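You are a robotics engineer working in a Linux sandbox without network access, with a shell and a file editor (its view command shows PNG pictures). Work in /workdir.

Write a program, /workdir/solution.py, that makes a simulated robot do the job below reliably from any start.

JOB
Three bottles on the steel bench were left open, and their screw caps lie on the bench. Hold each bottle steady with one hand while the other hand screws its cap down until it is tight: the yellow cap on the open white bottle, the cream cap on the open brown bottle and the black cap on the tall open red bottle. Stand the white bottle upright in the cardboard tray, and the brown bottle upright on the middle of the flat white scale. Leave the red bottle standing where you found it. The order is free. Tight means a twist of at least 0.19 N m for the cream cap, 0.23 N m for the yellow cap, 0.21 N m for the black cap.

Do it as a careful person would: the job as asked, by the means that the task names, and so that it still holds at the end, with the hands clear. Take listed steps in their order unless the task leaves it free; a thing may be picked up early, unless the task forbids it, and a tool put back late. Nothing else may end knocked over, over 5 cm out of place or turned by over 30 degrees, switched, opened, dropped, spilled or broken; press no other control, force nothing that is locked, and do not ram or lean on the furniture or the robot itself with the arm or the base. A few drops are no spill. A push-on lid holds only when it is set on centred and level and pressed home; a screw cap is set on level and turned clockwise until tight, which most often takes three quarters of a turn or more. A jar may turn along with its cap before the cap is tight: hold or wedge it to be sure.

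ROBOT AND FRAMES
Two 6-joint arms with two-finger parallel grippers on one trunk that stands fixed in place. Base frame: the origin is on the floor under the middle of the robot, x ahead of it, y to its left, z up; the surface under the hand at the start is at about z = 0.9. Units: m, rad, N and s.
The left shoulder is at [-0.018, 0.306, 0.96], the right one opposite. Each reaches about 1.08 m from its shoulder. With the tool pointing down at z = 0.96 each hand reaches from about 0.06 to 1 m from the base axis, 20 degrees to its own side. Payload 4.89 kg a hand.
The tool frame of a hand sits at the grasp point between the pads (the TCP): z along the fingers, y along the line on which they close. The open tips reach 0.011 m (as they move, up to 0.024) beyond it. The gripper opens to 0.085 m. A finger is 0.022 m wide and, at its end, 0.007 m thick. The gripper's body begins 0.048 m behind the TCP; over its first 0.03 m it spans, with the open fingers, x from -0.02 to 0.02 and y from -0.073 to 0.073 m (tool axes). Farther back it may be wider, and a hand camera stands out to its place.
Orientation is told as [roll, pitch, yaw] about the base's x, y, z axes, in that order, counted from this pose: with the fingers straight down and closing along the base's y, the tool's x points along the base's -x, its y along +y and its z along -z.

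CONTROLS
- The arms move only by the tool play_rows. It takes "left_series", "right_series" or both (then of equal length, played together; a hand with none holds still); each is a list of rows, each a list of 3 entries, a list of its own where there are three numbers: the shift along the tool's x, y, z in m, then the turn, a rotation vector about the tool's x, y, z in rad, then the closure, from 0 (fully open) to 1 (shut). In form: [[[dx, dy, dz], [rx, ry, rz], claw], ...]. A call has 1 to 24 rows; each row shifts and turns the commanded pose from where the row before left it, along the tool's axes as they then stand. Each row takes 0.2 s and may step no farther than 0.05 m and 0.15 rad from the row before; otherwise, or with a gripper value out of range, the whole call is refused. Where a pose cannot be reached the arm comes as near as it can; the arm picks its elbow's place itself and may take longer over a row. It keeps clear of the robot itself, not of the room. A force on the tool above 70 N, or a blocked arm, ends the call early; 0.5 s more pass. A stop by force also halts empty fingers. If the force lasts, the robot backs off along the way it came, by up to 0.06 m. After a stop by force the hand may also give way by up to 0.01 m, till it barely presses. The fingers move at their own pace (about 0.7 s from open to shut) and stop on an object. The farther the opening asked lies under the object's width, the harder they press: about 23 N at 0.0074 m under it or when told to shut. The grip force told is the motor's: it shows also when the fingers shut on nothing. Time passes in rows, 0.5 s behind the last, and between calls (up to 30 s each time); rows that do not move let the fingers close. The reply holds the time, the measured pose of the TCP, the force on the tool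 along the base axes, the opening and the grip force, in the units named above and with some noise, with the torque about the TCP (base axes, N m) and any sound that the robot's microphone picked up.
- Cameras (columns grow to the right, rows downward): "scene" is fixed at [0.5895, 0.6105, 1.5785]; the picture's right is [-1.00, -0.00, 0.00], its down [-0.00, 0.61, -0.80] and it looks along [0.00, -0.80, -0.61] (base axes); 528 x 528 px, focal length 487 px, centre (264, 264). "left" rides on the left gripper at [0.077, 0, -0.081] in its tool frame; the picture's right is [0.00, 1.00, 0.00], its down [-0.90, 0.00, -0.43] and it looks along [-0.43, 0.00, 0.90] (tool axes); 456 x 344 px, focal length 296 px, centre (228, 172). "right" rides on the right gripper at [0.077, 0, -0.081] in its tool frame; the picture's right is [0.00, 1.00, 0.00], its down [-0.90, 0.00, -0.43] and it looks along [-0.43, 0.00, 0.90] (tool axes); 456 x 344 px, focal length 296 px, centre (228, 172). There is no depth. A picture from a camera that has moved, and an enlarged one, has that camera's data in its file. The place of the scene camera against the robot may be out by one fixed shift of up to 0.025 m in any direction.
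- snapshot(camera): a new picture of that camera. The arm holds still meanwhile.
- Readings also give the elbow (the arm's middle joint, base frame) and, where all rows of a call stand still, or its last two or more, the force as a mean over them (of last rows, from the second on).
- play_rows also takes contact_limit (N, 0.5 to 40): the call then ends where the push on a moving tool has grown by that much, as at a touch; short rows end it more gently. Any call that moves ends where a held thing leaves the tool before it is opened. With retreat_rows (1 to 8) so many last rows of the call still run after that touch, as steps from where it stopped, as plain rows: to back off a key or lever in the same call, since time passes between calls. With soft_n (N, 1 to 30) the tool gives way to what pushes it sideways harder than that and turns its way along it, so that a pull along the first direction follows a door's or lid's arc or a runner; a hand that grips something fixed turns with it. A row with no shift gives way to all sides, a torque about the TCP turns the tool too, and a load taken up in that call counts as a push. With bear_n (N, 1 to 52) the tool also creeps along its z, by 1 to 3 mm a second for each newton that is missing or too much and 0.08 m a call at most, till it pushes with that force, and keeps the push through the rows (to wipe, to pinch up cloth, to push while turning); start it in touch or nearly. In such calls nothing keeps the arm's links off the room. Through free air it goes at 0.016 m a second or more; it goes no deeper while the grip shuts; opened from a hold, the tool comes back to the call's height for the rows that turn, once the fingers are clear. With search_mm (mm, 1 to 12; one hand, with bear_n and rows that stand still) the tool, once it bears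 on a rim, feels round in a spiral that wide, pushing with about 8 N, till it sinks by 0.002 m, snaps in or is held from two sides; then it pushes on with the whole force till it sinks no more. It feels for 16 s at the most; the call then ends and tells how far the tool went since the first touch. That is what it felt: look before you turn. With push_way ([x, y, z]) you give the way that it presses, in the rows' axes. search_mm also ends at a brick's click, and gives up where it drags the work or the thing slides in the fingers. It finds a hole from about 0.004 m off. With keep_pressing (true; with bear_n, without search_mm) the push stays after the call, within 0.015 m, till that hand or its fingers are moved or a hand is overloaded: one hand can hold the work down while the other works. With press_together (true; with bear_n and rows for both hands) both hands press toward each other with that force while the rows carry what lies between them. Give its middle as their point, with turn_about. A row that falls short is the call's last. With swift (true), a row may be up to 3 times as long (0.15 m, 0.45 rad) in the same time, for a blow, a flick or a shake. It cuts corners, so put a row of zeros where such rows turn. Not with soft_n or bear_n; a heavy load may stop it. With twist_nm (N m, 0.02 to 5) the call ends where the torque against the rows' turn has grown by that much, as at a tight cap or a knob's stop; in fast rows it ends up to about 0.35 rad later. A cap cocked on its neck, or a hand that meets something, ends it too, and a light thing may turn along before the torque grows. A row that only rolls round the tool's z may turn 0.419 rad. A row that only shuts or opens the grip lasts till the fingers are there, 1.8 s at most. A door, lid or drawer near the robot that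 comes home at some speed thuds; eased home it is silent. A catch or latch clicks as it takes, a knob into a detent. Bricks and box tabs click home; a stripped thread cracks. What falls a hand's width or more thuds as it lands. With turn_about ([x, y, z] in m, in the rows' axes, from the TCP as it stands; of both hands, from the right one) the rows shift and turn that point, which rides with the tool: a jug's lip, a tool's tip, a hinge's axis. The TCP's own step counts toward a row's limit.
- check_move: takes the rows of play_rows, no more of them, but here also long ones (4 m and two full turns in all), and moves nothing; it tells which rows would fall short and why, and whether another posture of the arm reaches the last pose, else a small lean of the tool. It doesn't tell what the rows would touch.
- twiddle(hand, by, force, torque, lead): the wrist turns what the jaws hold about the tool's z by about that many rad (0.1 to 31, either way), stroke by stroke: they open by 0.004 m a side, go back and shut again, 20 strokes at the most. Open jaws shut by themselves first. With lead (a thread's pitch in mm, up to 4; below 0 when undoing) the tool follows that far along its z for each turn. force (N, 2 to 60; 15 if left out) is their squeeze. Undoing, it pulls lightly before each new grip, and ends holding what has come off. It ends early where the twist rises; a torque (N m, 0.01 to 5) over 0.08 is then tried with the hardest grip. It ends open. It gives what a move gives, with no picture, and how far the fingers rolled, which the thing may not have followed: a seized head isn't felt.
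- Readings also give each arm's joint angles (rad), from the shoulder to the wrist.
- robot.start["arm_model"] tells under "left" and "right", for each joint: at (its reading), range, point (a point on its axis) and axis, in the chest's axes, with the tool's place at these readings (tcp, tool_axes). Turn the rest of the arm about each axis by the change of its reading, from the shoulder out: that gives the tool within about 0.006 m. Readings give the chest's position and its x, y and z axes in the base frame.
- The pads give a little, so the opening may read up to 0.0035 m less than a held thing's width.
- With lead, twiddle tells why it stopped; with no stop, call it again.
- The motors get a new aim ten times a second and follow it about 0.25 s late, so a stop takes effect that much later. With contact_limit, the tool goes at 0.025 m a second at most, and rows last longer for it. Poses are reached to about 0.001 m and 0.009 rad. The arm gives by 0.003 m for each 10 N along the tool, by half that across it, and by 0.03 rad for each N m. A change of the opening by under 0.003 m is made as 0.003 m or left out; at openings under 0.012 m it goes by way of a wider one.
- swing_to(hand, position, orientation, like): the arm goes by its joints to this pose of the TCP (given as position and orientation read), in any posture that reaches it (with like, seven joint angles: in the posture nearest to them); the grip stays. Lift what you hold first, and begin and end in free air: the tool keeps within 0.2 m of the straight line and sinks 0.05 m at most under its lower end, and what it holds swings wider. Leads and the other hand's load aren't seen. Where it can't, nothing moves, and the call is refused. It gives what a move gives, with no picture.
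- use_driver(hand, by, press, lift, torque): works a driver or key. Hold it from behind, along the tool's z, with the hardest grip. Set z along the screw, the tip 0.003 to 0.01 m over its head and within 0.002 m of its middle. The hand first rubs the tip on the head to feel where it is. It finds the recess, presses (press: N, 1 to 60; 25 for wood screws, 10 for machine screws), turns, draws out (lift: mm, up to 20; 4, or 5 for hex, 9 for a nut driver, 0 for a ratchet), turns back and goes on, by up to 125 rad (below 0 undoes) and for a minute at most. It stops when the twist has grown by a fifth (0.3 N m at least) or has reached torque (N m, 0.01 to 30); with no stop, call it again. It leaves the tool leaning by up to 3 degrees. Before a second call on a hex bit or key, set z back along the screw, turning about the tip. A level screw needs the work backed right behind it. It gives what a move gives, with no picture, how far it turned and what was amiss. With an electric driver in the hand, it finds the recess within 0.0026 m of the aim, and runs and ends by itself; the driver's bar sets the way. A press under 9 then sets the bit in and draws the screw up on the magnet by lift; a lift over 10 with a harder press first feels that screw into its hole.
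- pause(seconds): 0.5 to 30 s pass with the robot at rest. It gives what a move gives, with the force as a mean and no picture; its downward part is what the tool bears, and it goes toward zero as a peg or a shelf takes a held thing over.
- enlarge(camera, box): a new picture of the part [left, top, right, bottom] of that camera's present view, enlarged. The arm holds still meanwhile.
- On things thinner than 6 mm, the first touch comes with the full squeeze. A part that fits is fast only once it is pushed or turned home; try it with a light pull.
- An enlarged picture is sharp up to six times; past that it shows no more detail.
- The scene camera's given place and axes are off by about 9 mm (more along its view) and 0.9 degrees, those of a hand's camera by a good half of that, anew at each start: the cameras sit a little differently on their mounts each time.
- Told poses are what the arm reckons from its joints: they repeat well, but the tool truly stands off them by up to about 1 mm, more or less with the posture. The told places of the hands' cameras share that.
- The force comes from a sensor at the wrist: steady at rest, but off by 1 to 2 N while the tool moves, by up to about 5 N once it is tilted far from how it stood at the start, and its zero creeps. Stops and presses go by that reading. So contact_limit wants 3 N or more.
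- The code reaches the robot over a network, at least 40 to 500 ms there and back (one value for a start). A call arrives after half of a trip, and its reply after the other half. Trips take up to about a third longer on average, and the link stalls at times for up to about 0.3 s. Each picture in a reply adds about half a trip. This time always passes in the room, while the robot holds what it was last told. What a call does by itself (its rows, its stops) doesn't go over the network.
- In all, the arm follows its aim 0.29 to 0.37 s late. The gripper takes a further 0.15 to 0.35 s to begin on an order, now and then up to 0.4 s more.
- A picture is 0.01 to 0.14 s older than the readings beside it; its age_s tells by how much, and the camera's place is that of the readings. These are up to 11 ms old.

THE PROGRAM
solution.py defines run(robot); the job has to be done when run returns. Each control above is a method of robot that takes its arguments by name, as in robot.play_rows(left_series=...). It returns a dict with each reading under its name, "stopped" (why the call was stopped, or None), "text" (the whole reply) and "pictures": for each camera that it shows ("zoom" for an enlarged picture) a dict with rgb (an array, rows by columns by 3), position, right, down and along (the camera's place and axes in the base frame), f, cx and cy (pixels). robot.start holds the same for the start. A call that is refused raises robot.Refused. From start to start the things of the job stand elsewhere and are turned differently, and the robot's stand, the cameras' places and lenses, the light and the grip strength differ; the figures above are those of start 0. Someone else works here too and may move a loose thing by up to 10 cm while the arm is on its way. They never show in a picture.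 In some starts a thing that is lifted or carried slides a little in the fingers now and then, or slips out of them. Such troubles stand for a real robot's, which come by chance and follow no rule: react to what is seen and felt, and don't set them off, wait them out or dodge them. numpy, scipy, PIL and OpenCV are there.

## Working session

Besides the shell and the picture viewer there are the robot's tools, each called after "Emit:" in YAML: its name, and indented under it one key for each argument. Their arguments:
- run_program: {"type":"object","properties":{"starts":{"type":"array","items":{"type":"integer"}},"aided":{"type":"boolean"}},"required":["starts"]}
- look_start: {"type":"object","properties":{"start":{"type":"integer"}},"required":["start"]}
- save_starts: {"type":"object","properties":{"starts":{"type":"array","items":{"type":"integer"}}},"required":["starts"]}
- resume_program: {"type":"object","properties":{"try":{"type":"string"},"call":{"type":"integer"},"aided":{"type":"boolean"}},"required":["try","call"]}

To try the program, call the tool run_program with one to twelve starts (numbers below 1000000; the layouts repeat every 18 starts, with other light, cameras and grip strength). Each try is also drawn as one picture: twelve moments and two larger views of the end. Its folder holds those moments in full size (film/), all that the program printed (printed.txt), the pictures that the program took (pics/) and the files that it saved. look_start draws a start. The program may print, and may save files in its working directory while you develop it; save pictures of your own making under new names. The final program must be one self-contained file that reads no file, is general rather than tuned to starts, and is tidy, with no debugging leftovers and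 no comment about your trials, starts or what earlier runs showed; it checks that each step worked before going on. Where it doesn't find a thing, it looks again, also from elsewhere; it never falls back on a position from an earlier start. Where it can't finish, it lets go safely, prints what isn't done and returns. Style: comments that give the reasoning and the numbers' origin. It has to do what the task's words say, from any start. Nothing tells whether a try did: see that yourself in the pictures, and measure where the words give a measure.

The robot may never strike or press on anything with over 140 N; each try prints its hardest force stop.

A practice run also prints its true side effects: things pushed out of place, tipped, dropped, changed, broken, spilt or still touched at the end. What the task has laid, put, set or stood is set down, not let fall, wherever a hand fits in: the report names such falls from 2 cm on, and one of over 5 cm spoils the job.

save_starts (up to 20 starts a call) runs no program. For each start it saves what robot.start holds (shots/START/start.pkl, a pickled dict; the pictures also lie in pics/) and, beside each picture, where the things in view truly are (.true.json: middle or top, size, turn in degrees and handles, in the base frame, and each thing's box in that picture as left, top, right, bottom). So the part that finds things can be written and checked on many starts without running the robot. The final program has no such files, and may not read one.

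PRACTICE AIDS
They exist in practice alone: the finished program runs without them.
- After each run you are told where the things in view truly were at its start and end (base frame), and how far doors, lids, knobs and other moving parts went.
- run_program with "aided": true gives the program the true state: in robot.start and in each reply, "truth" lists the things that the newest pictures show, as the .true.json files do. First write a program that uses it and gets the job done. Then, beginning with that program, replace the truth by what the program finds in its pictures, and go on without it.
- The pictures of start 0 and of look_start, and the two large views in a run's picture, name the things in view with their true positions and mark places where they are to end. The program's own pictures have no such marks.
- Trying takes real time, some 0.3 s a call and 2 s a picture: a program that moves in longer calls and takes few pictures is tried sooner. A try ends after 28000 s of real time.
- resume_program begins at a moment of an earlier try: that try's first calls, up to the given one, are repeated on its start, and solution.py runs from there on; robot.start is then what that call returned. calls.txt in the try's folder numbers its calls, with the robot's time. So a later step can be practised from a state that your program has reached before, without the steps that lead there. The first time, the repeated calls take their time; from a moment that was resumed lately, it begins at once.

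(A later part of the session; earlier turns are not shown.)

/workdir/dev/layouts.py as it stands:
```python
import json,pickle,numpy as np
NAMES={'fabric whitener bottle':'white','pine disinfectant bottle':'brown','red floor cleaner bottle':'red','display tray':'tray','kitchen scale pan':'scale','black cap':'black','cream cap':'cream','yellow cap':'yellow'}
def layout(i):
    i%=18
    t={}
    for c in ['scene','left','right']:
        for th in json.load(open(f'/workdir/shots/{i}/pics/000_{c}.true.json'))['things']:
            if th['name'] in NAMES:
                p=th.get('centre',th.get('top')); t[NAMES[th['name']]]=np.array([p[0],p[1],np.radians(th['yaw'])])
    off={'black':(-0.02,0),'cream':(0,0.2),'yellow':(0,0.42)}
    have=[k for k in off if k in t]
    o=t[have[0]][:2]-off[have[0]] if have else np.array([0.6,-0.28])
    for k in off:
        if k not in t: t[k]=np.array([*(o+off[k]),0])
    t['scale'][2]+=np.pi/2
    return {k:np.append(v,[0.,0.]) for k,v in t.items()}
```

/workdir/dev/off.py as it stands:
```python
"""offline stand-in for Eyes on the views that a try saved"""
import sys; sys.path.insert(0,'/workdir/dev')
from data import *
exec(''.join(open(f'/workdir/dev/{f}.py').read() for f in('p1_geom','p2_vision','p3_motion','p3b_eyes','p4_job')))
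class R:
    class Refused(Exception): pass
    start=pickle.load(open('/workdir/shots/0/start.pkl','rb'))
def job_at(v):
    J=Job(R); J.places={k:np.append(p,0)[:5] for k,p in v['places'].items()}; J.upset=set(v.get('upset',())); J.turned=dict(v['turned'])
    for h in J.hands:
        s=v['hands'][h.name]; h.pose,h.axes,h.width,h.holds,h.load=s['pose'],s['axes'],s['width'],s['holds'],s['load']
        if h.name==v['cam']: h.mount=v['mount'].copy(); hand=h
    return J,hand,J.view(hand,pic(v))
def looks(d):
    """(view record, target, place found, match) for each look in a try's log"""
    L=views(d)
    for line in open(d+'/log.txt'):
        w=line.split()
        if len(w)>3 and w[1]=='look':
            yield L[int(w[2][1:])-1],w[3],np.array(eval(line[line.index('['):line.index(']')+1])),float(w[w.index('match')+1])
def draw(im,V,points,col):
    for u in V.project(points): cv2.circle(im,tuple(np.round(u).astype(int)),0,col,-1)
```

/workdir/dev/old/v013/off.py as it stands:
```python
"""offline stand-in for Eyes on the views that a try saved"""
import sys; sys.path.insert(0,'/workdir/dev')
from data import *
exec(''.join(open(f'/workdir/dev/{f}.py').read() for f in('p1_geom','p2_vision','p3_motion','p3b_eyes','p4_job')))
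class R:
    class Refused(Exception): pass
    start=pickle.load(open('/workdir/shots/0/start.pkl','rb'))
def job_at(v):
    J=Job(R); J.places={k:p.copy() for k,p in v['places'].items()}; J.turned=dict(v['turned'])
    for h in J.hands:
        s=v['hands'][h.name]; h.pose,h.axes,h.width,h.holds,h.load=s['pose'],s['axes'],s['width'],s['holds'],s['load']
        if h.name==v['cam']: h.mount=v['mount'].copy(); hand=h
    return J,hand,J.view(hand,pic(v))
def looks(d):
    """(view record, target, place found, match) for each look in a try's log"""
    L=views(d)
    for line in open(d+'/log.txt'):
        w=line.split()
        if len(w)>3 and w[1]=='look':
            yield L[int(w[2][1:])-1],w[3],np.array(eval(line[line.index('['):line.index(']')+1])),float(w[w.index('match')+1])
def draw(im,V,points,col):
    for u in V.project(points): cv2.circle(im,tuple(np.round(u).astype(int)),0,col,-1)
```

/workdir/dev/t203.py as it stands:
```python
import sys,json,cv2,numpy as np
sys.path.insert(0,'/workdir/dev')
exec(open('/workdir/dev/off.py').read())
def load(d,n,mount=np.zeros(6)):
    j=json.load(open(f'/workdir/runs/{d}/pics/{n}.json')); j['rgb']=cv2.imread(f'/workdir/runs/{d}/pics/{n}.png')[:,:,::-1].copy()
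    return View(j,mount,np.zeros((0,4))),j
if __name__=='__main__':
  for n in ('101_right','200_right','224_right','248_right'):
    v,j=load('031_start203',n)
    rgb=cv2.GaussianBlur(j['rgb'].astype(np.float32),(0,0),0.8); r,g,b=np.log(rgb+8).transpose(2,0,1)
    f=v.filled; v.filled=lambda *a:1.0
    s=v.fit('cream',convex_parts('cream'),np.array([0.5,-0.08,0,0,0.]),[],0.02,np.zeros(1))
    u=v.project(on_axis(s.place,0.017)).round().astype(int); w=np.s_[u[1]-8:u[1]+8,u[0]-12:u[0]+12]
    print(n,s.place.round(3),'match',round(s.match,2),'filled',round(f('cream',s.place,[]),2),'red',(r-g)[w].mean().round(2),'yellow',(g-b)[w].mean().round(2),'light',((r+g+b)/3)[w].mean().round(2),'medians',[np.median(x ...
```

View /workdir/dev/ends.png

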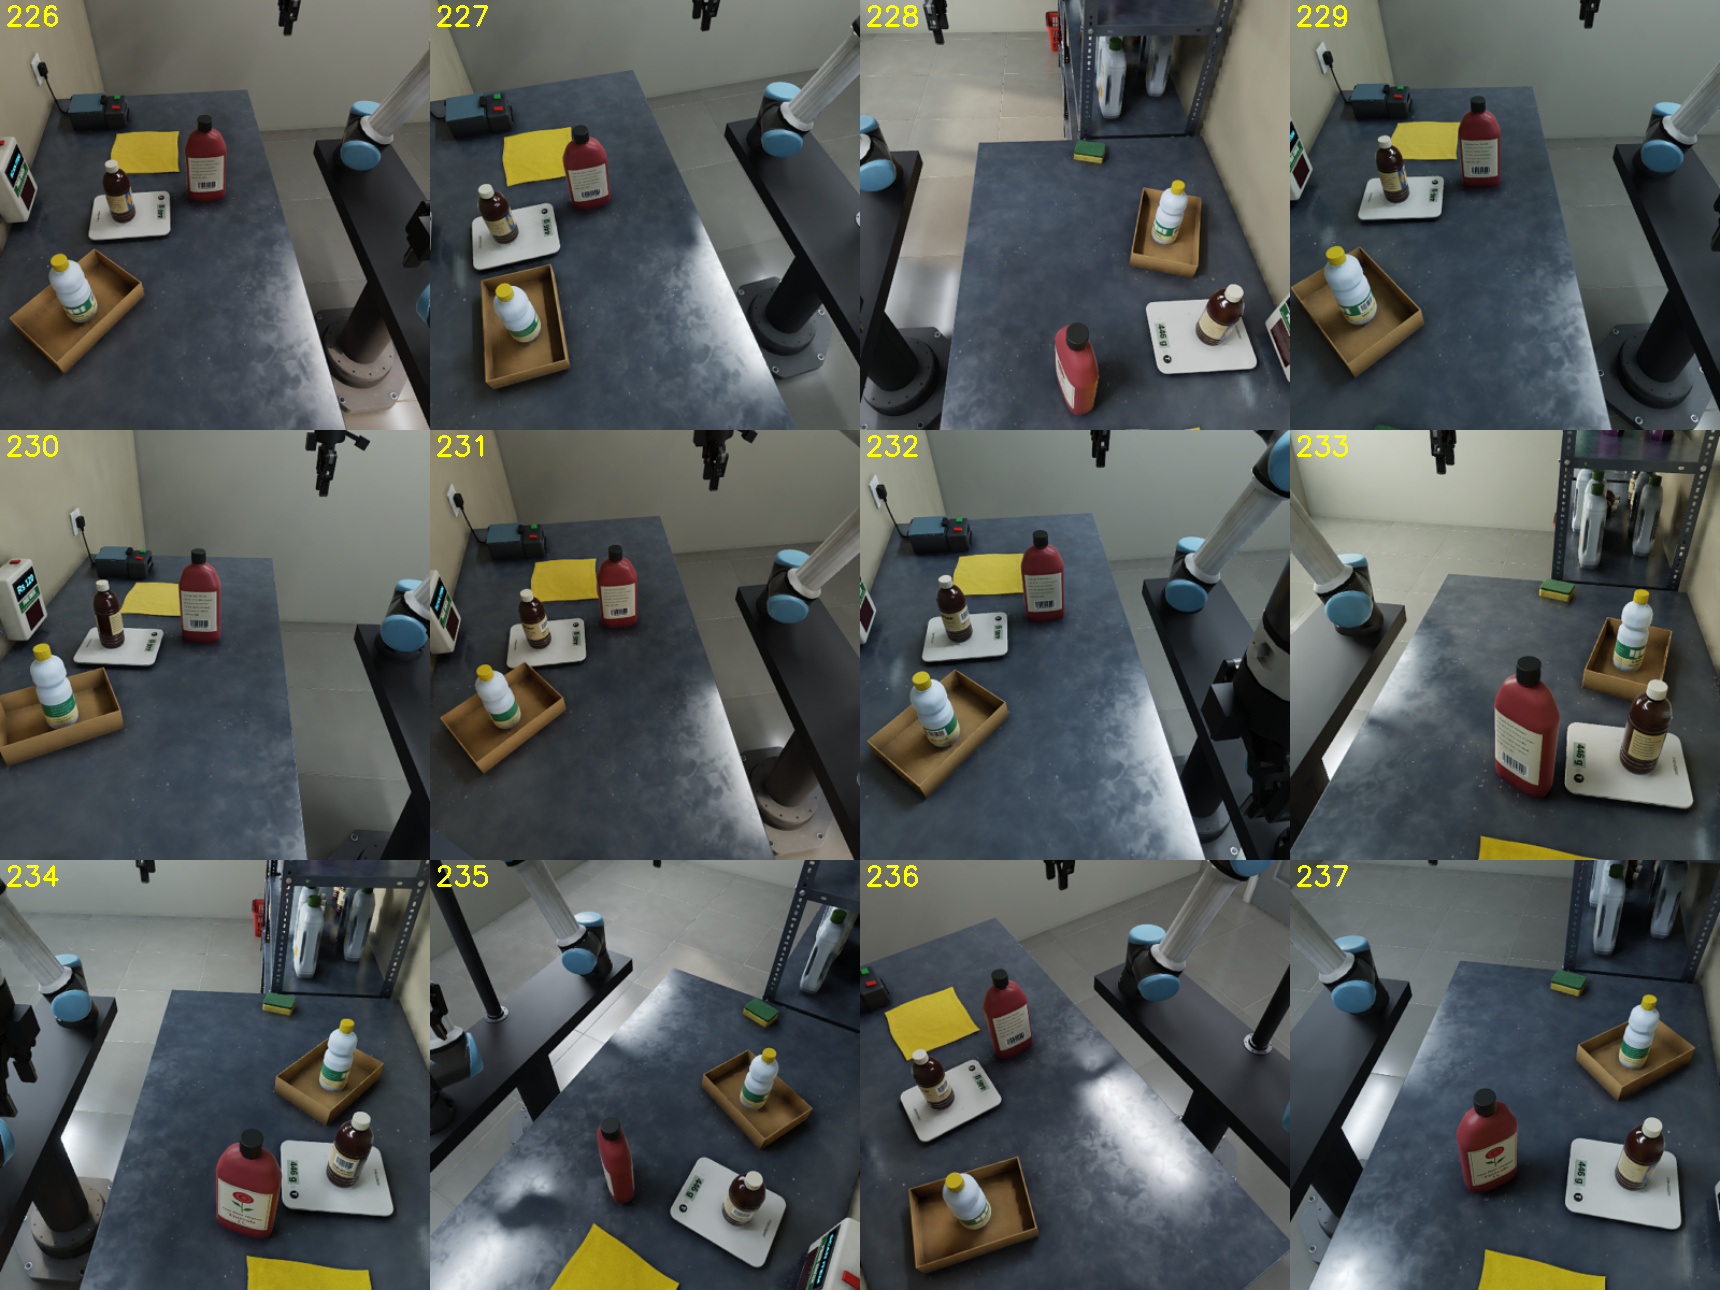

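```bash
cd /workdir && cat dev/tile.py; cat dev/p9_dev.py; python3 - <<'E'
import json,glob,cv2,numpy as np
fs=sorted(glob.glob('runs/035_start236/pics/*_right.png'))
fs=[f for f in fs if 110<=int(f.split('/')[-1][:3])<=460]
print(len(fs))
def sheet(fs,out):
    ims=[]
    for f in fs:
        im=cv2.imread(f); im=cv2.resize(im,(342,258))
        j=json.load(open(f[:-4]+'.json'))
        cv2.putText(im,f.split('/')[-1][:-4]+' '+str(np.round(j['position'],2)),(4,16),0,0.45,(0,255,255),1)
        ims.append(im)
    while len(ims)%5: ims.append(np.zeros_like(ims[0]))
    cv2.imwrite(out,np.vstack([np.hstack(ims[i:i+5]) for i in range(0,len(ims),5)]))
sheet(fs[:20],'dev/t.png'); sheet(fs[20:],'dev/t2.png')
E
cat runs/035_start236/pics/119_right.json
```

```text
import sys,cv2,numpy as np
# tile.py out cols files...
out,cols=sys.argv[1],int(sys.argv[2]); fs=sys.argv[3:]
ims=[cv2.imread(f) for f in fs]
H=max(i.shape[0] for i in ims); W=max(i.shape[1] for i in ims)
rows=(len(ims)+cols-1)//cols
T=np.zeros((rows*H,cols*W,3),np.uint8)
for k,(i,f) in enumerate(zip(ims,fs)):
    i=i.copy(); cv2.putText(i,f.split('/')[-1][:-4],(3,14),0,0.45,(255,0,255),1)
    T[k//cols*H:k//cols*H+i.shape[0],k%cols*W:k%cols*W+i.shape[1]]=i
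cv2.imwrite(out,T)


# ======== dev tail ========
import pickle, time, traceback, functools
LOG = []; TRUTH = {}; RAW = {}; T = [0.0]
def log(*a):
    with open("log.txt", "a") as f:
        print(f"{T[0]:6.1f}", " ".join(str(np.round(x, 3).tolist() if isinstance(x, (np.ndarray, float, np.floating)) else x) for x in a), file=f)
NAMES={'fabric whitener bottle':'white','pine disinfectant bottle':'brown','red floor cleaner bottle':'red','display tray':'tray','kitchen scale pan':'scale','black cap':'black','cream cap':'cream','yellow cap':'yellow'}
def take_truth(self, reply):
    for th in reply.get("truth", []):
        if th["name"] in NAMES:
            n = NAMES[th["name"]]; p = th.get("centre", th.get("top"))
            foot = th["foot_top_z"][0] - BENCH if "foot_top_z" in th else 0.0
            new = np.array([p[0], p[1], np.radians(th["yaw"]) + (np.pi / 2 if n == "scale" else 0), foot, 0])
            if n in TRUTH and n in self.on_bench() and np.linalg.norm(new[:2] - TRUTH[n][:2]) > 0.008 and np.linalg.norm(new[:2] - self.places.get(n, new)[:2]) > 0.02 and n not in [h.holds for h in self.hands]:
                log("TRUTH MOVED", n, TRUTH[n], new, th.get("tilt"))
            TRUTH[n] = new; RAW[n] = th
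_call = Rig.call; N = [0]
def call(self, control, **options):
    reply = _call(self, control, **options); N[0] += 1
    T[0] = reply.get("time_s", T[0]); take_truth(self, reply)
    odd = [k for k in reply if not k.startswith(("left", "right", "chest", "text", "truth", "pict", "stopped", "time", "taken", "the left", "the right", "every row")) and "times;" not in k]
    opts = {k: v for k, v in options.items() if not k.endswith("series")}
    if control == "check_move":
        if "fall short" in reply["text"]: log("CHECK", reply["text"][:160])
    elif odd or (control == "play_rows" and (opts or reply.get("stopped"))):
        h = self.hands["right_series" in options]
        log("ODD" if odd or not opts or "left the tool" in str(reply.get("stopped")) else "  play", N[0], h.name, opts, str(reply.get("stopped"))[14:90], h.pose * (1e3, 1e3, 1e3, 1, 1), "w", h.width, "F", reply[h.name + "_ft_force"], "M", h.twist, {k: reply[k] for k in odd} or "")
    return reply
Rig.call = call
_view = Eyes.view
def view(self, hand, picture=None):
    if picture: take_truth(self, self.robot.start)
    pic = picture or self.call("snapshot", camera=hand.name)["pictures"][hand.name]
    n = len(LOG) + 1
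    cv2.imwrite(f"v{n:03d}.png", np.ascontiguousarray(pic["rgb"][:, :, ::-1]))
    LOG.append(dict(n=n, tag=traceback.extract_stack()[-3].name, cam=hand.name, pic={k: v for k, v in pic.items() if k != "rgb"}, truth=dict(TRUTH), raw=dict(RAW), mount=hand.mount.copy(),
                    places={k: v.copy() for k, v in self.places.items()}, turned=dict(self.turned), upset=set(self.upset), hands={h.name: dict(pose=h.pose, axes=h.axes, width=h.width, holds=h.holds, load=h.load) for h in self.hands}))
    pickle.dump(LOG, open("views.pkl", "wb"))
    return _view(self, hand, pic)
Eyes.view = view
def err(self, n):
    return np.round((self.places[n][:2] - TRUTH[n][:2]) * 1e3, 1).tolist() if n in TRUTH and n in self.places else ""
_notice = Eyes.notice
def notice(self, view, targets):
    before = dict(self.places); t = time.process_time()
    try:
        return _notice(self, view, targets)
    finally:
        for n, p in self.places.items():
            if p is not before[n] or n in targets:
                s = self.refit(view, n)
                log("  look" if n in targets else "NOTICED", f"v{len(LOG)}", n, p, "shift", round(float(np.linalg.norm(p[:2] - before[n][:2])) * 1e3, 1), "match", s.match, "seen", s.seen, "err", err(self, n), "cpu", round(time.process_time() - t, 1))
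Eyes.notice = notice
def traced(cls, name, after=None):
    fn = getattr(cls, name)
    @functools.wraps(fn)
    def w(self, *a, **k):
        log(name, f"#{N[0]}", *[x.name if isinstance(x, Hand) else x for x in a if isinstance(x, (Hand, str, float, np.floating))])
        try:
            r = fn(self, *a, **k)
        except Setback as s:
            log("SETBACK in", name, str(s)); raise
        if after: log("  ->", name, *after(self, r, *a))
        return r
    setattr(cls, name, w)
traced(Eyes, "survey", lambda s, r, *a: [f"v{len(LOG)}", {k: (np.round(v, 3).tolist(), err(s, k)) for k, v in s.places.items()}, "UNSEEN" if s.unseen else "", s.unseen or ""])
traced(Eyes, "calibrate", lambda s, r, h, n: [h.mount * 1e3])
traced(Job, "screw", lambda s, r, h, n, *a: [s.turned[n], h.twist, h.pose[2] - mouth(n, s.places[n])[2]])
traced(Job, "approach", lambda s, r, *a: [r[0].name, np.array(r[1]), np.array(r[2])])
_lg = Job.let_go
def let_go(self, hand):
    if hand.load.size and hasattr(self, "_h"): log("  -> haul slid", (hand.pose[2] - self._h) * 1e3)
    _lg(self, hand)
Job.let_go = let_go
_sd = Job.set_down
def set_down(self, hand, grip, place):
    self._h = grip_pose(grip, place, 0.0)[2]; _sd(self, hand, grip, place)
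Job.set_down = set_down
_ht = View.held_tilt
def held_tilt(self, *a):
    r = _ht(self, *a); log("ODD TILT" if r else "  tilt", f"v{len(LOG)}", np.degrees(r)); return r
View.held_tilt = held_tilt
traced(Job, "plan_turn", lambda s, r, *a: [r[0].name, np.array(r[1]), r[2], r[3], r[4]])
for _n in ("pick_cap", "put_cap", "hold", "seat", "unscrew", "bring_in_reach", "carry", "haul", "recover", "finish"): traced(Job, _n)
traced(Eyes, "watch")
traced(Job, "cap_bottle")
_ph = Job.bring_in_reach
def bir(self, name):
    log("BRING room", self.plan_hold(name, self.places[name])[0] * 1e3); return _ph(self, name)
Job.bring_in_reach = bir
def run(robot):
    t = time.process_time()
    job = Job(robot)
    try:
        job.work()
    finally:
        log("END cpu", time.process_time() - t, "calls", N[0], "views", len(LOG))
39
{"position": [0.425, -0.1284, 1.067], "right": [0.0213, 0.9998, -0.0014], "down": [0.9037, -0.0187, 0.4277], "along": [0.4276, -0.0103, -0.9039], "f": 296.5, "cx": 228.0, "cy": 172.0, "age_s": 0.039}
```

View /workdir/dev/t.png

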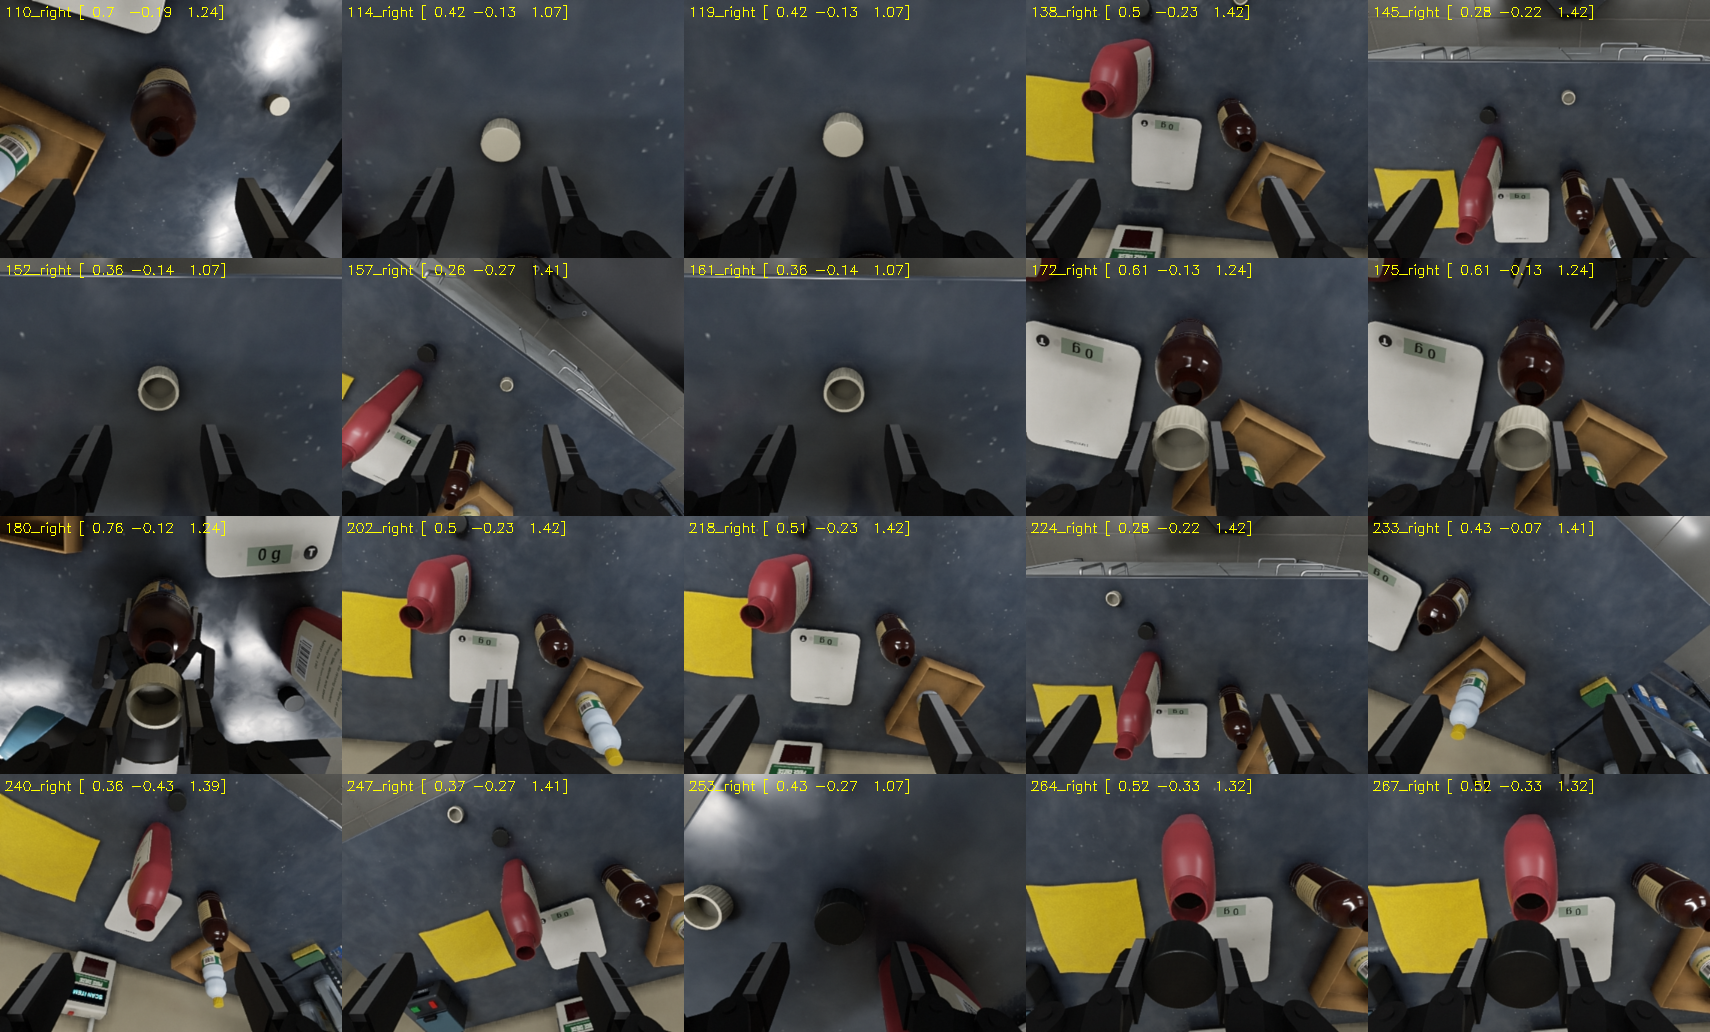

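View /workdir/dev/t2.png

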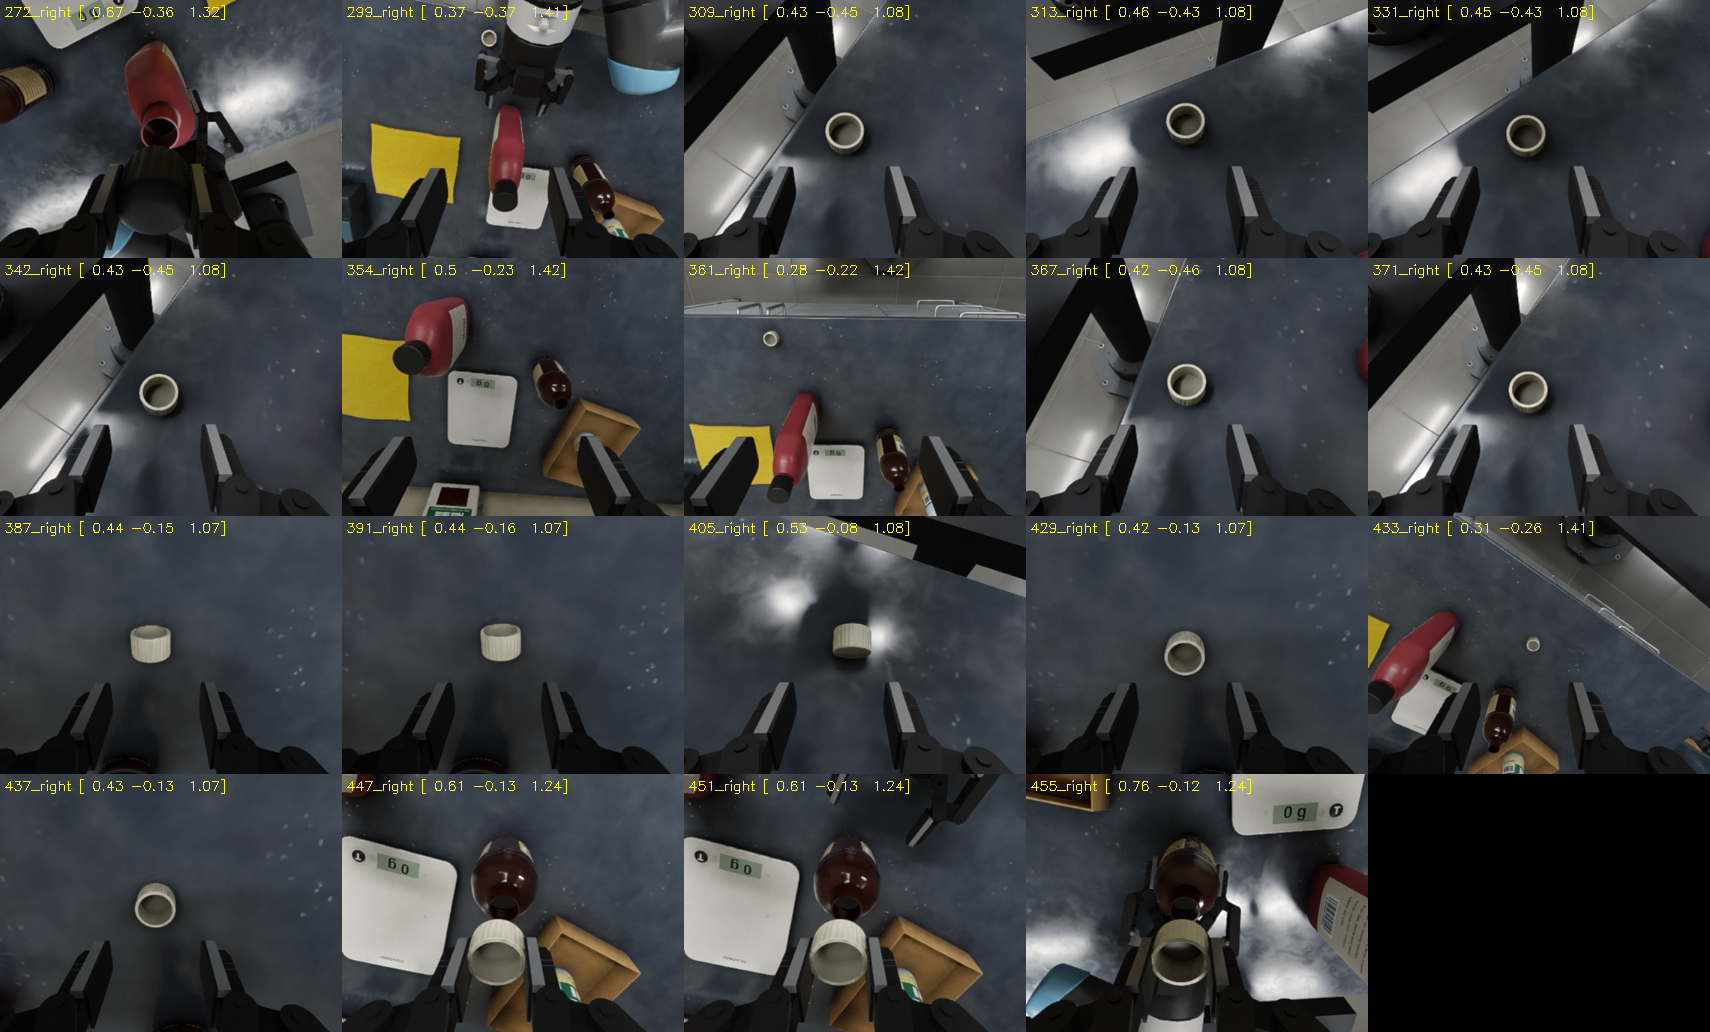

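```bash
cd /workdir && python3 - <<'E'
import glob,json,numpy as np
calls=[l.split() for l in open('runs/035_start236/calls.txt')]
pics=[f for f in sorted(glob.glob('runs/035_start236/pics/*.png')) if not f.split('/')[-1].startswith('000')]
snaps=[c for c in calls if c[3]=='snapshot']
print(len(pics),len(snaps))
m={c[0]:p for c,p in zip(snaps,pics)}
for c in calls:
    n=int(c[0])
    if 270<=n<=345:
        s=''
        if c[0] in m:
            j=json.load(open(m[c[0]][:-4]+'.json')); s=m[c[0]].split('/')[-1]+str(j['position'])+str(j['along'])
        print(*c,s)
E
ls runs/035_start236/film; cat dev/state.py | head -60; cat dev/s107.py dev/t193.py | head -80
```

```text
110 110
270 544.0 s check_move 
271 546.2 s play_rows 
272 546.3 s snapshot 313_right.png[0.4646, -0.428, 1.081][-0.3008, 0.1426, -0.943]
273 549.1 s play_rows 
274 551.3 s check_move 
275 555.0 s play_rows 
276 555.1 s snapshot 317_left.png[0.2631, -0.0726, 1.4024][0.2104, -0.5072, -0.8357]
277 559.2 s check_move 
278 563.1 s play_rows 
279 565.2 s check_move 
280 567.3 s play_rows 
281 568.2 s check_move 
282 572.4 s play_rows 
283 572.5 s snapshot 325_left.png[0.1244, -0.1758, 1.3998][0.427, -0.3461, -0.8354]
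284 574.3 s check_move 
285 578.4 s play_rows 
286 579.3 s play_rows 
287 579.9 s check_move 
288 582.6 s play_rows 
289 582.6 s snapshot 331_right.png[0.45, -0.4332, 1.0812][-0.2667, 0.2019, -0.9424]
290 585.3 s play_rows 
291 586.9 s check_move 
292 590.7 s play_rows 
293 590.8 s snapshot 335_left.png[0.2618, -0.0741, 1.4028][0.2059, -0.5005, -0.8409]
294 594.5 s check_move 
295 598.4 s play_rows 
296 599.2 s play_rows 
297 600.0 s check_move 
298 601.4 s play_rows 
299 601.5 s snapshot 342_right.png[0.433, -0.4479, 1.0829][-0.173, 0.2827, -0.9434]
300 604.9 s play_rows 
301 605.9 s play_rows 
302 606.6 s check_move 
303 612.1 s play_rows 
304 613.0 s play_rows 
305 614.6 s play_rows 
306 615.1 s check_move 
307 618.3 s play_rows 
308 618.3 s snapshot 351_left.png[0.5028, 0.2301, 1.4234][0.429, -0.053, -0.9017]
309 619.1 s check_move 
310 622.2 s play_rows 
311 622.2 s snapshot 354_right.png[0.5035, -0.231, 1.4218][0.4268, 0.0579, -0.9024]
312 629.2 s check_move 
313 631.1 s play_rows 
314 631.2 s snapshot 358_left.png[0.2822, 0.2216, 1.4234][0.4272, -0.0004, -0.9042]
315 631.9 s check_move 
316 634.6 s play_rows 
317 634.7 s snapshot 361_right.png[0.2845, -0.2193, 1.4193][0.436, -0.0016, -0.9]
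318 641.6 s check_move 
319 644.3 s play_rows 
320 646.6 s play_rows 
321 647.2 s check_move 
322 650.3 s play_rows 
323 650.3 s snapshot 367_right.png[0.4203, -0.4634, 1.0799][-0.0952, 0.3251, -0.9408]
324 652.3 s play_rows 
325 652.8 s check_move 
326 653.9 s play_rows 
327 654.0 s snapshot 371_right.png[0.4331, -0.4505, 1.0824][-0.1723, 0.2857, -0.9427]
328 655.3 s play_rows 
329 656.1 s play_rows 
330 657.0 s play_rows 
331 659.1 s play_rows 
332 661.2 s play_rows 
333 662.6 s play_rows 
334 663.3 s check_move 
335 667.5 s play_rows 
336 670.8 s play_rows 
337 672.1 s play_rows 
338 673.5 s play_rows 
339 674.5 s play_rows 
340 675.1 s check_move 
341 677.3 s play_rows 
342 677.4 s snapshot 387_right.png[0.4352, -0.1537, 1.0748][0.4065, 0.1429, -0.9024]
343 679.2 s play_rows 
344 679.8 s check_move 
345 680.6 s play_rows 
00_0s.png
01_46s.png
02_84s.png
03_144s.png
04_212s.png
05_316s.png
06_451s.png
07_629s.png
08_817s.png
09_1020s.png
10_1193s.png
11_1388s.png
"""print a literal that restores the Job's knowledge as it was at a view of an earlier try: state.py RUN VIEW"""
import sys; sys.path.insert(0,'/workdir/dev')
from data import *
L=views('/workdir/runs/'+sys.argv[1]); n=int(sys.argv[2]); v=L[n-1]
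r=lambda a: np.round(a,5).tolist()
mounts={w['cam']:r(w['mount']) for w in L[:n]}
for w in L[n:]:
    if w['cam'] not in mounts or not np.any(mounts[w['cam']]): mounts[w['cam']]=r(w['mount'])
print("STATE =",dict(places={k:r(p) for k,p in v['places'].items()},turned={k:float(t) for k,t in v['turned'].items()},mounts=mounts))
print('''def restore(robot):
    job = Job(robot); job.places = {k: np.append(p, 0)[:5] for k, p in STATE["places"].items()}; job.turned = dict(STATE["turned"]); job.tight = {k for k, t in job.turned.items() if t > 7}
    for h in job.hands:
        h.mount = np.array(STATE["mounts"][h.name]); h.calibrated = bool(h.mount[3]); h.claw = 1.0 if robot.start[h.name + "_finger_force"] > 10 else float(np.clip(1 - h.width / OPEN, 0, 1))
    job.fence_in()
    return job
def raw(n): return {k: v for k, v in RAW.get(n, {}).items() if k in ("centre", "tilt", "yaw", "foot_top_z")}
''')
STATE = {'places': {'white': [0.85696, 0.19914, -0.0, 0.004], 'brown': [0.62841, 0.05908, -0.0, 0.0], 'red': [0.65372, -0.16482, -0.54542, 0.0], 'tray': [0.8662, 0.20137, -0.23998, 0.0], 'scale': [0.86139, -0.10481, -0.00436, 0.0], 'yellow': [0.4505, 0.24056, -0.0, 0.0], 'cream': [0.45114, 0.02054, -0.0, 0.0], 'black': [0.43311, -0.177, 0.0, 0.0]}, 'turned': {'white': 7.695958595804022, 'brown': 7.6431223385392535}, 'mounts': {'left': [0.00127, 0.00158, -0.01462, -0.00779, 0.00069, 0.0], 'right': [0.003, 0.0033, 0.0027, 0.0, 0.0, 0.0]}}
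def restore(robot):
    job = Job(robot); job.places = {k: np.append(p, 0)[:5] for k, p in STATE["places"].items()}; job.turned = dict(STATE["turned"]); job.tight = {k for k, t in job.turned.items() if t > 7}
    for h in job.hands:
        h.mount = np.array(STATE["mounts"][h.name]); h.calibrated = bool(h.mount[3]); h.claw = 1.0 if robot.start[h.name + "_finger_force"] > 10 else float(np.clip(1 - h.width / OPEN, 0, 1))
    job.fence_in()
    return job
def raw(n): return {k: v for k, v in RAW.get(n, {}).items() if k in ("centre", "tilt", "yaw", "foot_top_z")}

import sys,time; sys.path.insert(0,'/workdir/dev')
exec(open('/workdir/dev/t203.py').read().split("if __name__")[0])
from layouts import layout
J=Job(R); J.places=layout(193); J.places['red']=np.array([0.674,-0.232,-0.05,0,0]); J.turned={'white':7.,'brown':7.}; J.tight={'white','brown'}; J.upset={'brown'}
J.places['tray'][2]=wrap(2*J.places['tray'][2])/2
true=J.resting('brown',np.array([0.736,-0.162]),np.radians(-63),QUARTER); J.fence_in()
if __name__=='__main__':
  ims=[]
  for n in ('191_left','195_right','199_left','202_right','206_left','211_right','324_left','327_right','342_right','389_left','392_right','408_left'):
    J.places['brown']=J.resting('brown',np.array([0.912,-0.16]))
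    if int(n[:3])>320: J.places['white']=J.resting('white',np.array([0.945,0.198])); J.turned['red']=7.
    v,j=load('031_start193',n)
    s=J.find(v,'brown',WORKPLACE,WORKPLACE_RADIUS)
    J.places['brown']=true; s2=J.refit(v,'brown')
    print(n,s.place.round(3),round(float(s.match),2),round(float(s.seen),2),'| refit at truth',s2.place.round(3),round(float(s2.match),2),round(float(s2.seen),2),'filled',round(float(v.filled('brown',true,J.solids(['brown']))),2))
    im=j['rgb'][:,:,::-1].copy()
    if s.match: draw(im,v,s.points,(0,255,0))
    if s2.match: draw(im,v,s2.points,(255,0,255))
    cv2.putText(im,n,(3,14),0,0.45,(255,0,255),1); ims.append(im)
  cv2.imwrite('/workdir/dev/t.png',np.vstack([np.hstack(ims[i:i+3]) for i in (0,3,6,9)]))
  J.places['brown']=true; print(true)
  for (grip,tilt),hand in itertools.product(J.turning_grips('brown'),J.hands):
    f=hand.facing(true); starts,room=J.grip_room(hand,'brown',grip,true,f+wrap(true[2:3]-f)); print(hand.name,round(np.degrees(grip.lean)),round(tilt,2),room.round(3))
```

```bash
cd /workdir && python3 - <<'E'
import json,glob,cv2,numpy as np
fs=sorted(glob.glob('runs/035_start236/pics/*_right.png'))
fs=[f for f in fs if 470<=int(f.split('/')[-1][:3])<=740]
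print(len(fs))
def sheet(fs,out):
    ims=[]
    for f in fs:
        im=cv2.imread(f); im=cv2.resize(im,(285,215))
        j=json.load(open(f[:-4]+'.json'))
        cv2.putText(im,f.split('/')[-1][:-4]+' '+str(np.round(j['position'],2)),(4,16),0,0.4,(0,255,255),1)
        ims.append(im)
    while len(ims)%6: ims.append(np.zeros_like(ims[0]))
    cv2.imwrite(out,np.vstack([np.hstack(ims[i:i+6]) for i in range(0,len(ims),6)]))
sheet(fs,'dev/t3.png')
E
```

```text
30
```

View /workdir/dev/t3.png

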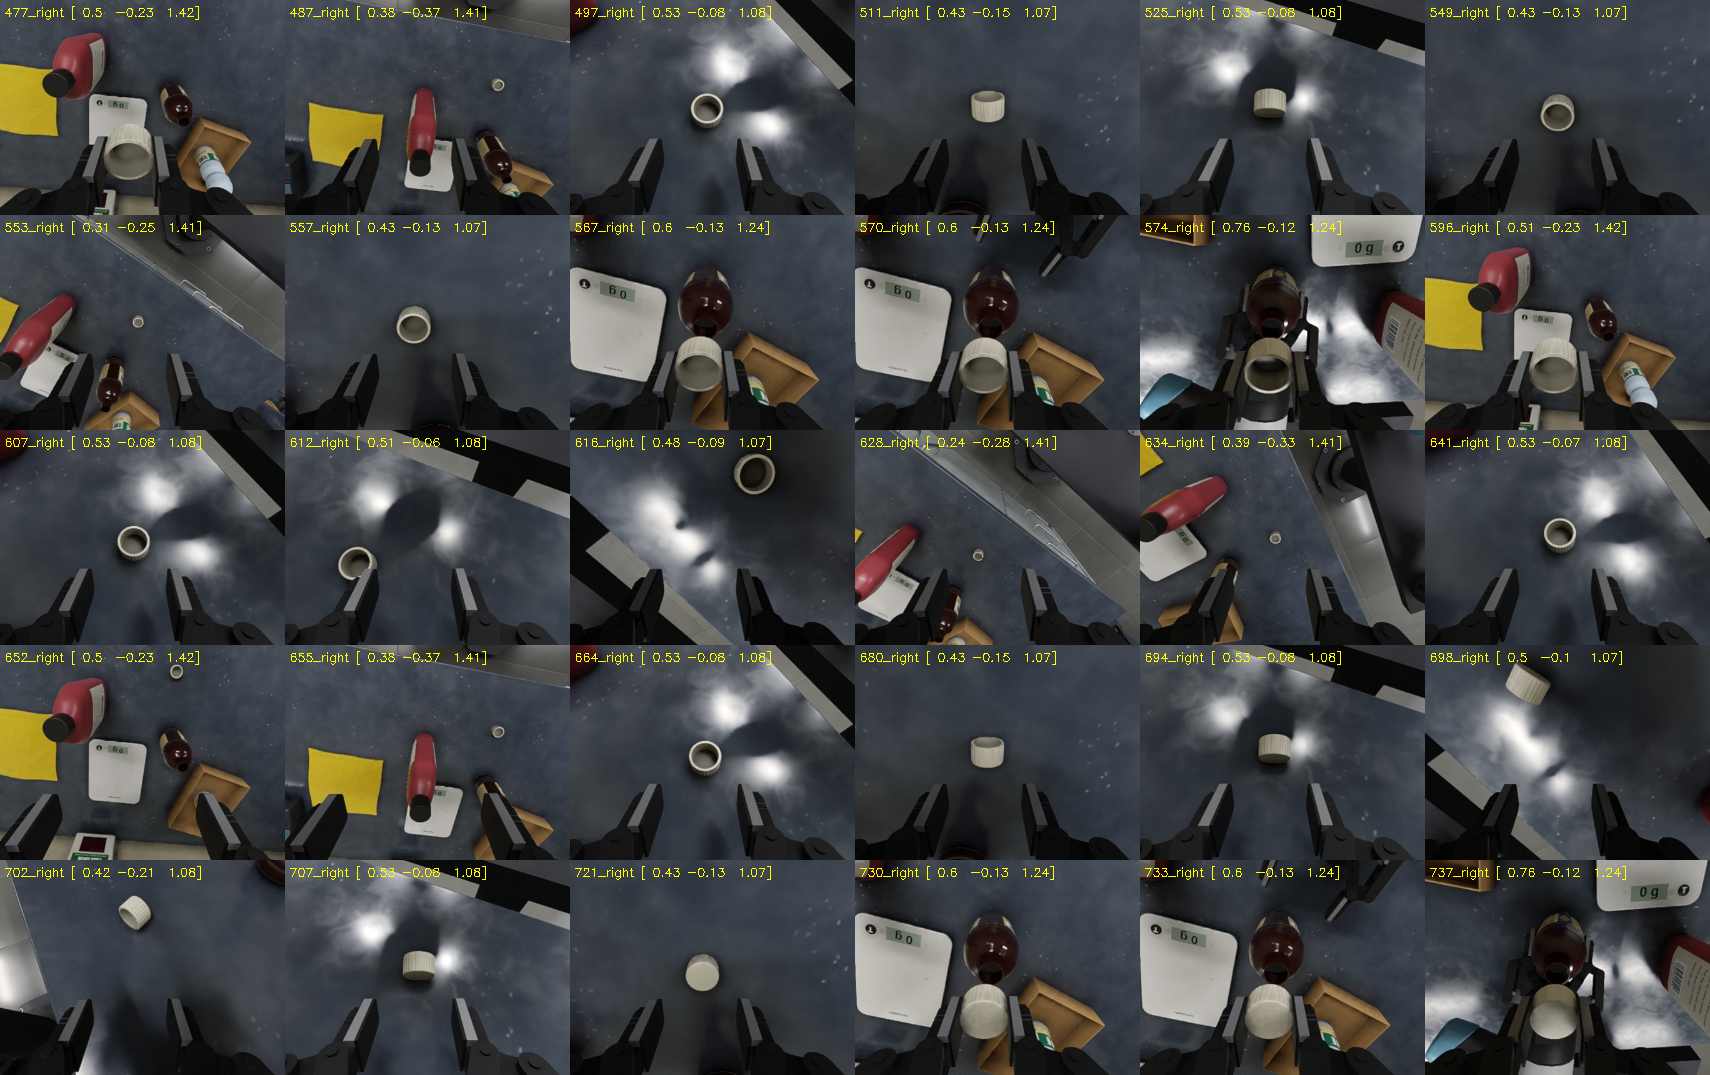

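```bash
cd /workdir && for f in p1_geom p2_vision p3_motion p3b_eyes p4_job; do cp dev/$f.py dev/old/${f}_v4.py; done
cat > solution.py <<'E'
def run(robot):
    s = robot.start
    print(s.get("stopped"))
    for k in ("time_s", "right_position", "right_orientation", "right_ft_force", "right_elbow"):
        print(k, s.get(k))
E
cat dev/t203.py | head -40; cat dev/data.py
```

```text
import sys,json,cv2,numpy as np
sys.path.insert(0,'/workdir/dev')
exec(open('/workdir/dev/off.py').read())
def load(d,n,mount=np.zeros(6)):
    j=json.load(open(f'/workdir/runs/{d}/pics/{n}.json')); j['rgb']=cv2.imread(f'/workdir/runs/{d}/pics/{n}.png')[:,:,::-1].copy()
    return View(j,mount,np.zeros((0,4))),j
if __name__=='__main__':
  for n in ('101_right','200_right','224_right','248_right'):
    v,j=load('031_start203',n)
    rgb=cv2.GaussianBlur(j['rgb'].astype(np.float32),(0,0),0.8); r,g,b=np.log(rgb+8).transpose(2,0,1)
    f=v.filled; v.filled=lambda *a:1.0
    s=v.fit('cream',convex_parts('cream'),np.array([0.5,-0.08,0,0,0.]),[],0.02,np.zeros(1))
    u=v.project(on_axis(s.place,0.017)).round().astype(int); w=np.s_[u[1]-8:u[1]+8,u[0]-12:u[0]+12]
    print(n,s.place.round(3),'match',round(s.match,2),'filled',round(f('cream',s.place,[]),2),'red',(r-g)[w].mean().round(2),'yellow',(g-b)[w].mean().round(2),'light',((r+g+b)/3)[w].mean().round(2),'medians',[np.median(x).round(2) for x in (r-g,g-b,(r+g+b)/3)])
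import glob,pickle,os,cv2,numpy as np
def runs(pat='runs/0*'):
    return [d for d in sorted(glob.glob('/workdir/'+pat)) if os.path.exists(d+'/views.pkl')]
def views(d):
    L=pickle.load(open(d+'/views.pkl','rb'))
    for v in L:
        v['file']=f"{d}/v{v['n']:03d}.png"; v['run']=os.path.basename(d)
    return L
def pic(v):
    return dict(v['pic'],rgb=np.ascontiguousarray(cv2.imread(v['file'])[:,:,::-1]))
def project(p,X):
    d=np.asarray(X,float)-p['position']
    return np.stack([p['cx']+p['f']*(d@p['right'])/(d@p['along']),p['cy']+p['f']*(d@p['down'])/(d@p['along'])],-1)
def scatter(series,xr,yr,size=(620,480),title=''):
    im=np.full((size[1],size[0],3),255,np.uint8)
    tx=lambda x:int((x-xr[0])/(xr[1]-xr[0])*size[0]); ty=lambda y:int((yr[1]-y)/(yr[1]-yr[0])*size[1])
    for k,(r,t) in enumerate(((xr,tx),(yr,ty))):
        st=10**np.floor(np.log10((r[1]-r[0])/2.5)); st*=(2 if (r[1]-r[0])/st>14 else 1)
        for a in np.arange(np.ceil(r[0]/st)*st,r[1],st):
            if k==0: cv2.line(im,(t(a),0),(t(a),size[1]),(225,225,225)); cv2.putText(im,f'{a:.3g}' if abs(a)>1e-9 else '0',(t(a),size[1]-3),0,0.35,(0,0,0))
            else: cv2.line(im,(0,t(a)),(size[0],t(a)),(225,225,225)); cv2.putText(im,f'{a:.3g}' if abs(a)>1e-9 else '0',(0,t(a)),0,0.35,(0,0,0))
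    for x,y,c in series:
        for a,b in zip(x,y): cv2.circle(im,(tx(a),ty(b)),2,c,-1)
    cv2.putText(im,title,(60,14),0,0.5,(0,0,0))
    return im
```

Emit:
resume_program:
  try: "035_start236"
  call: 300

```text
start 236: the program ran to its end; ended at 605 s after 0 calls; force stops 1, the hardest at 80 N; side effects: none; picture: runs/036_start236/film.png
truly, at the start (base frame, m): fabric whitener bottle middle [0.629, 0.095, 0.998], turned -157.0 degrees; pine disinfectant bottle middle [0.677, -0.11, 0.992], turned 108.0 degrees; red floor cleaner bottle middle [0.596, -0.33, 1.033], turned 0.0 degrees; display tray top [0.889, 0.045, 0.904], turned 75.0 degrees; kitchen scale pan top [0.834, -0.26, 0.918], turned -90.0 degrees; black cap middle [0.48, -0.33, 0.914], turned -90.0 degrees; yellow cap middle [0.5, 0.09, 0.911], turned -90.0 degrees; cream cap middle [0.5, -0.13, 0.909], turned -90.0 degrees
truly, at the end (base frame, m): fabric whitener bottle middle [0.887, 0.044, 1.002], turned -144.0 degrees; pine disinfectant bottle middle [0.677, -0.111, 0.992], turned 107.0 degrees; red floor cleaner bottle middle [0.596, -0.331, 1.033], turned 0.0 degrees; display tray top [0.889, 0.045, 0.904], turned 75.0 degrees; kitchen scale pan top [0.834, -0.26, 0.918], turned -90.0 degrees; cream cap middle [0.402, -0.398, 0.909], turned -63.0 degrees; black cap middle [0.596, -0.331, 1.156], turned 32.0 degrees; kitchen scale tare button middle [0.73, -0.315, 0.919], slid to -0.0 (shut 0.0, open 0.002); microfibre cloth middle [0.76, -0.557, 0.903], its own corners [[0.649, -0.443, 0.903], [0.644, -0.66, 0.904], [0.864, -0.667, 0.903], [0.869, -0.449, 0.904]], 100% lying open; kitchen scale middle [0.816, -0.26, 0.909], turned -90.0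 degrees
truly, parts that move: top bench drawer slides from 0 (shut) to 400 (open) mm: 0 at the start, 0 to 0 on the way, 0 at the end; middle bench drawer slides from 0 (shut) to 400 (open) mm: 0 at the start, 0 to 0 on the way, 0 at the end; kitchen scale tare button slides from 0 (shut) to 2 (open) mm: -0 at the start, -0 to -0 on the way, -0 at the end; left cupboard door turns from 0 (shut) to 100 (open) degrees: 0 at the start, 0 to 0 on the way, 0 at the end
stopped in row 8 (right hand): the force on the tool passed its limit at 80 N (the readings are from after the stop); the commanded pose is now the measured one
time_s 604.9
right_position [0.4268, -0.4463, 0.939]
right_orientation [0.035, 1.407, -1.175]
right_ft_force [0.0, 1.6, -1.1]
right_elbow [0.2011, -0.5469, 1.34]
```

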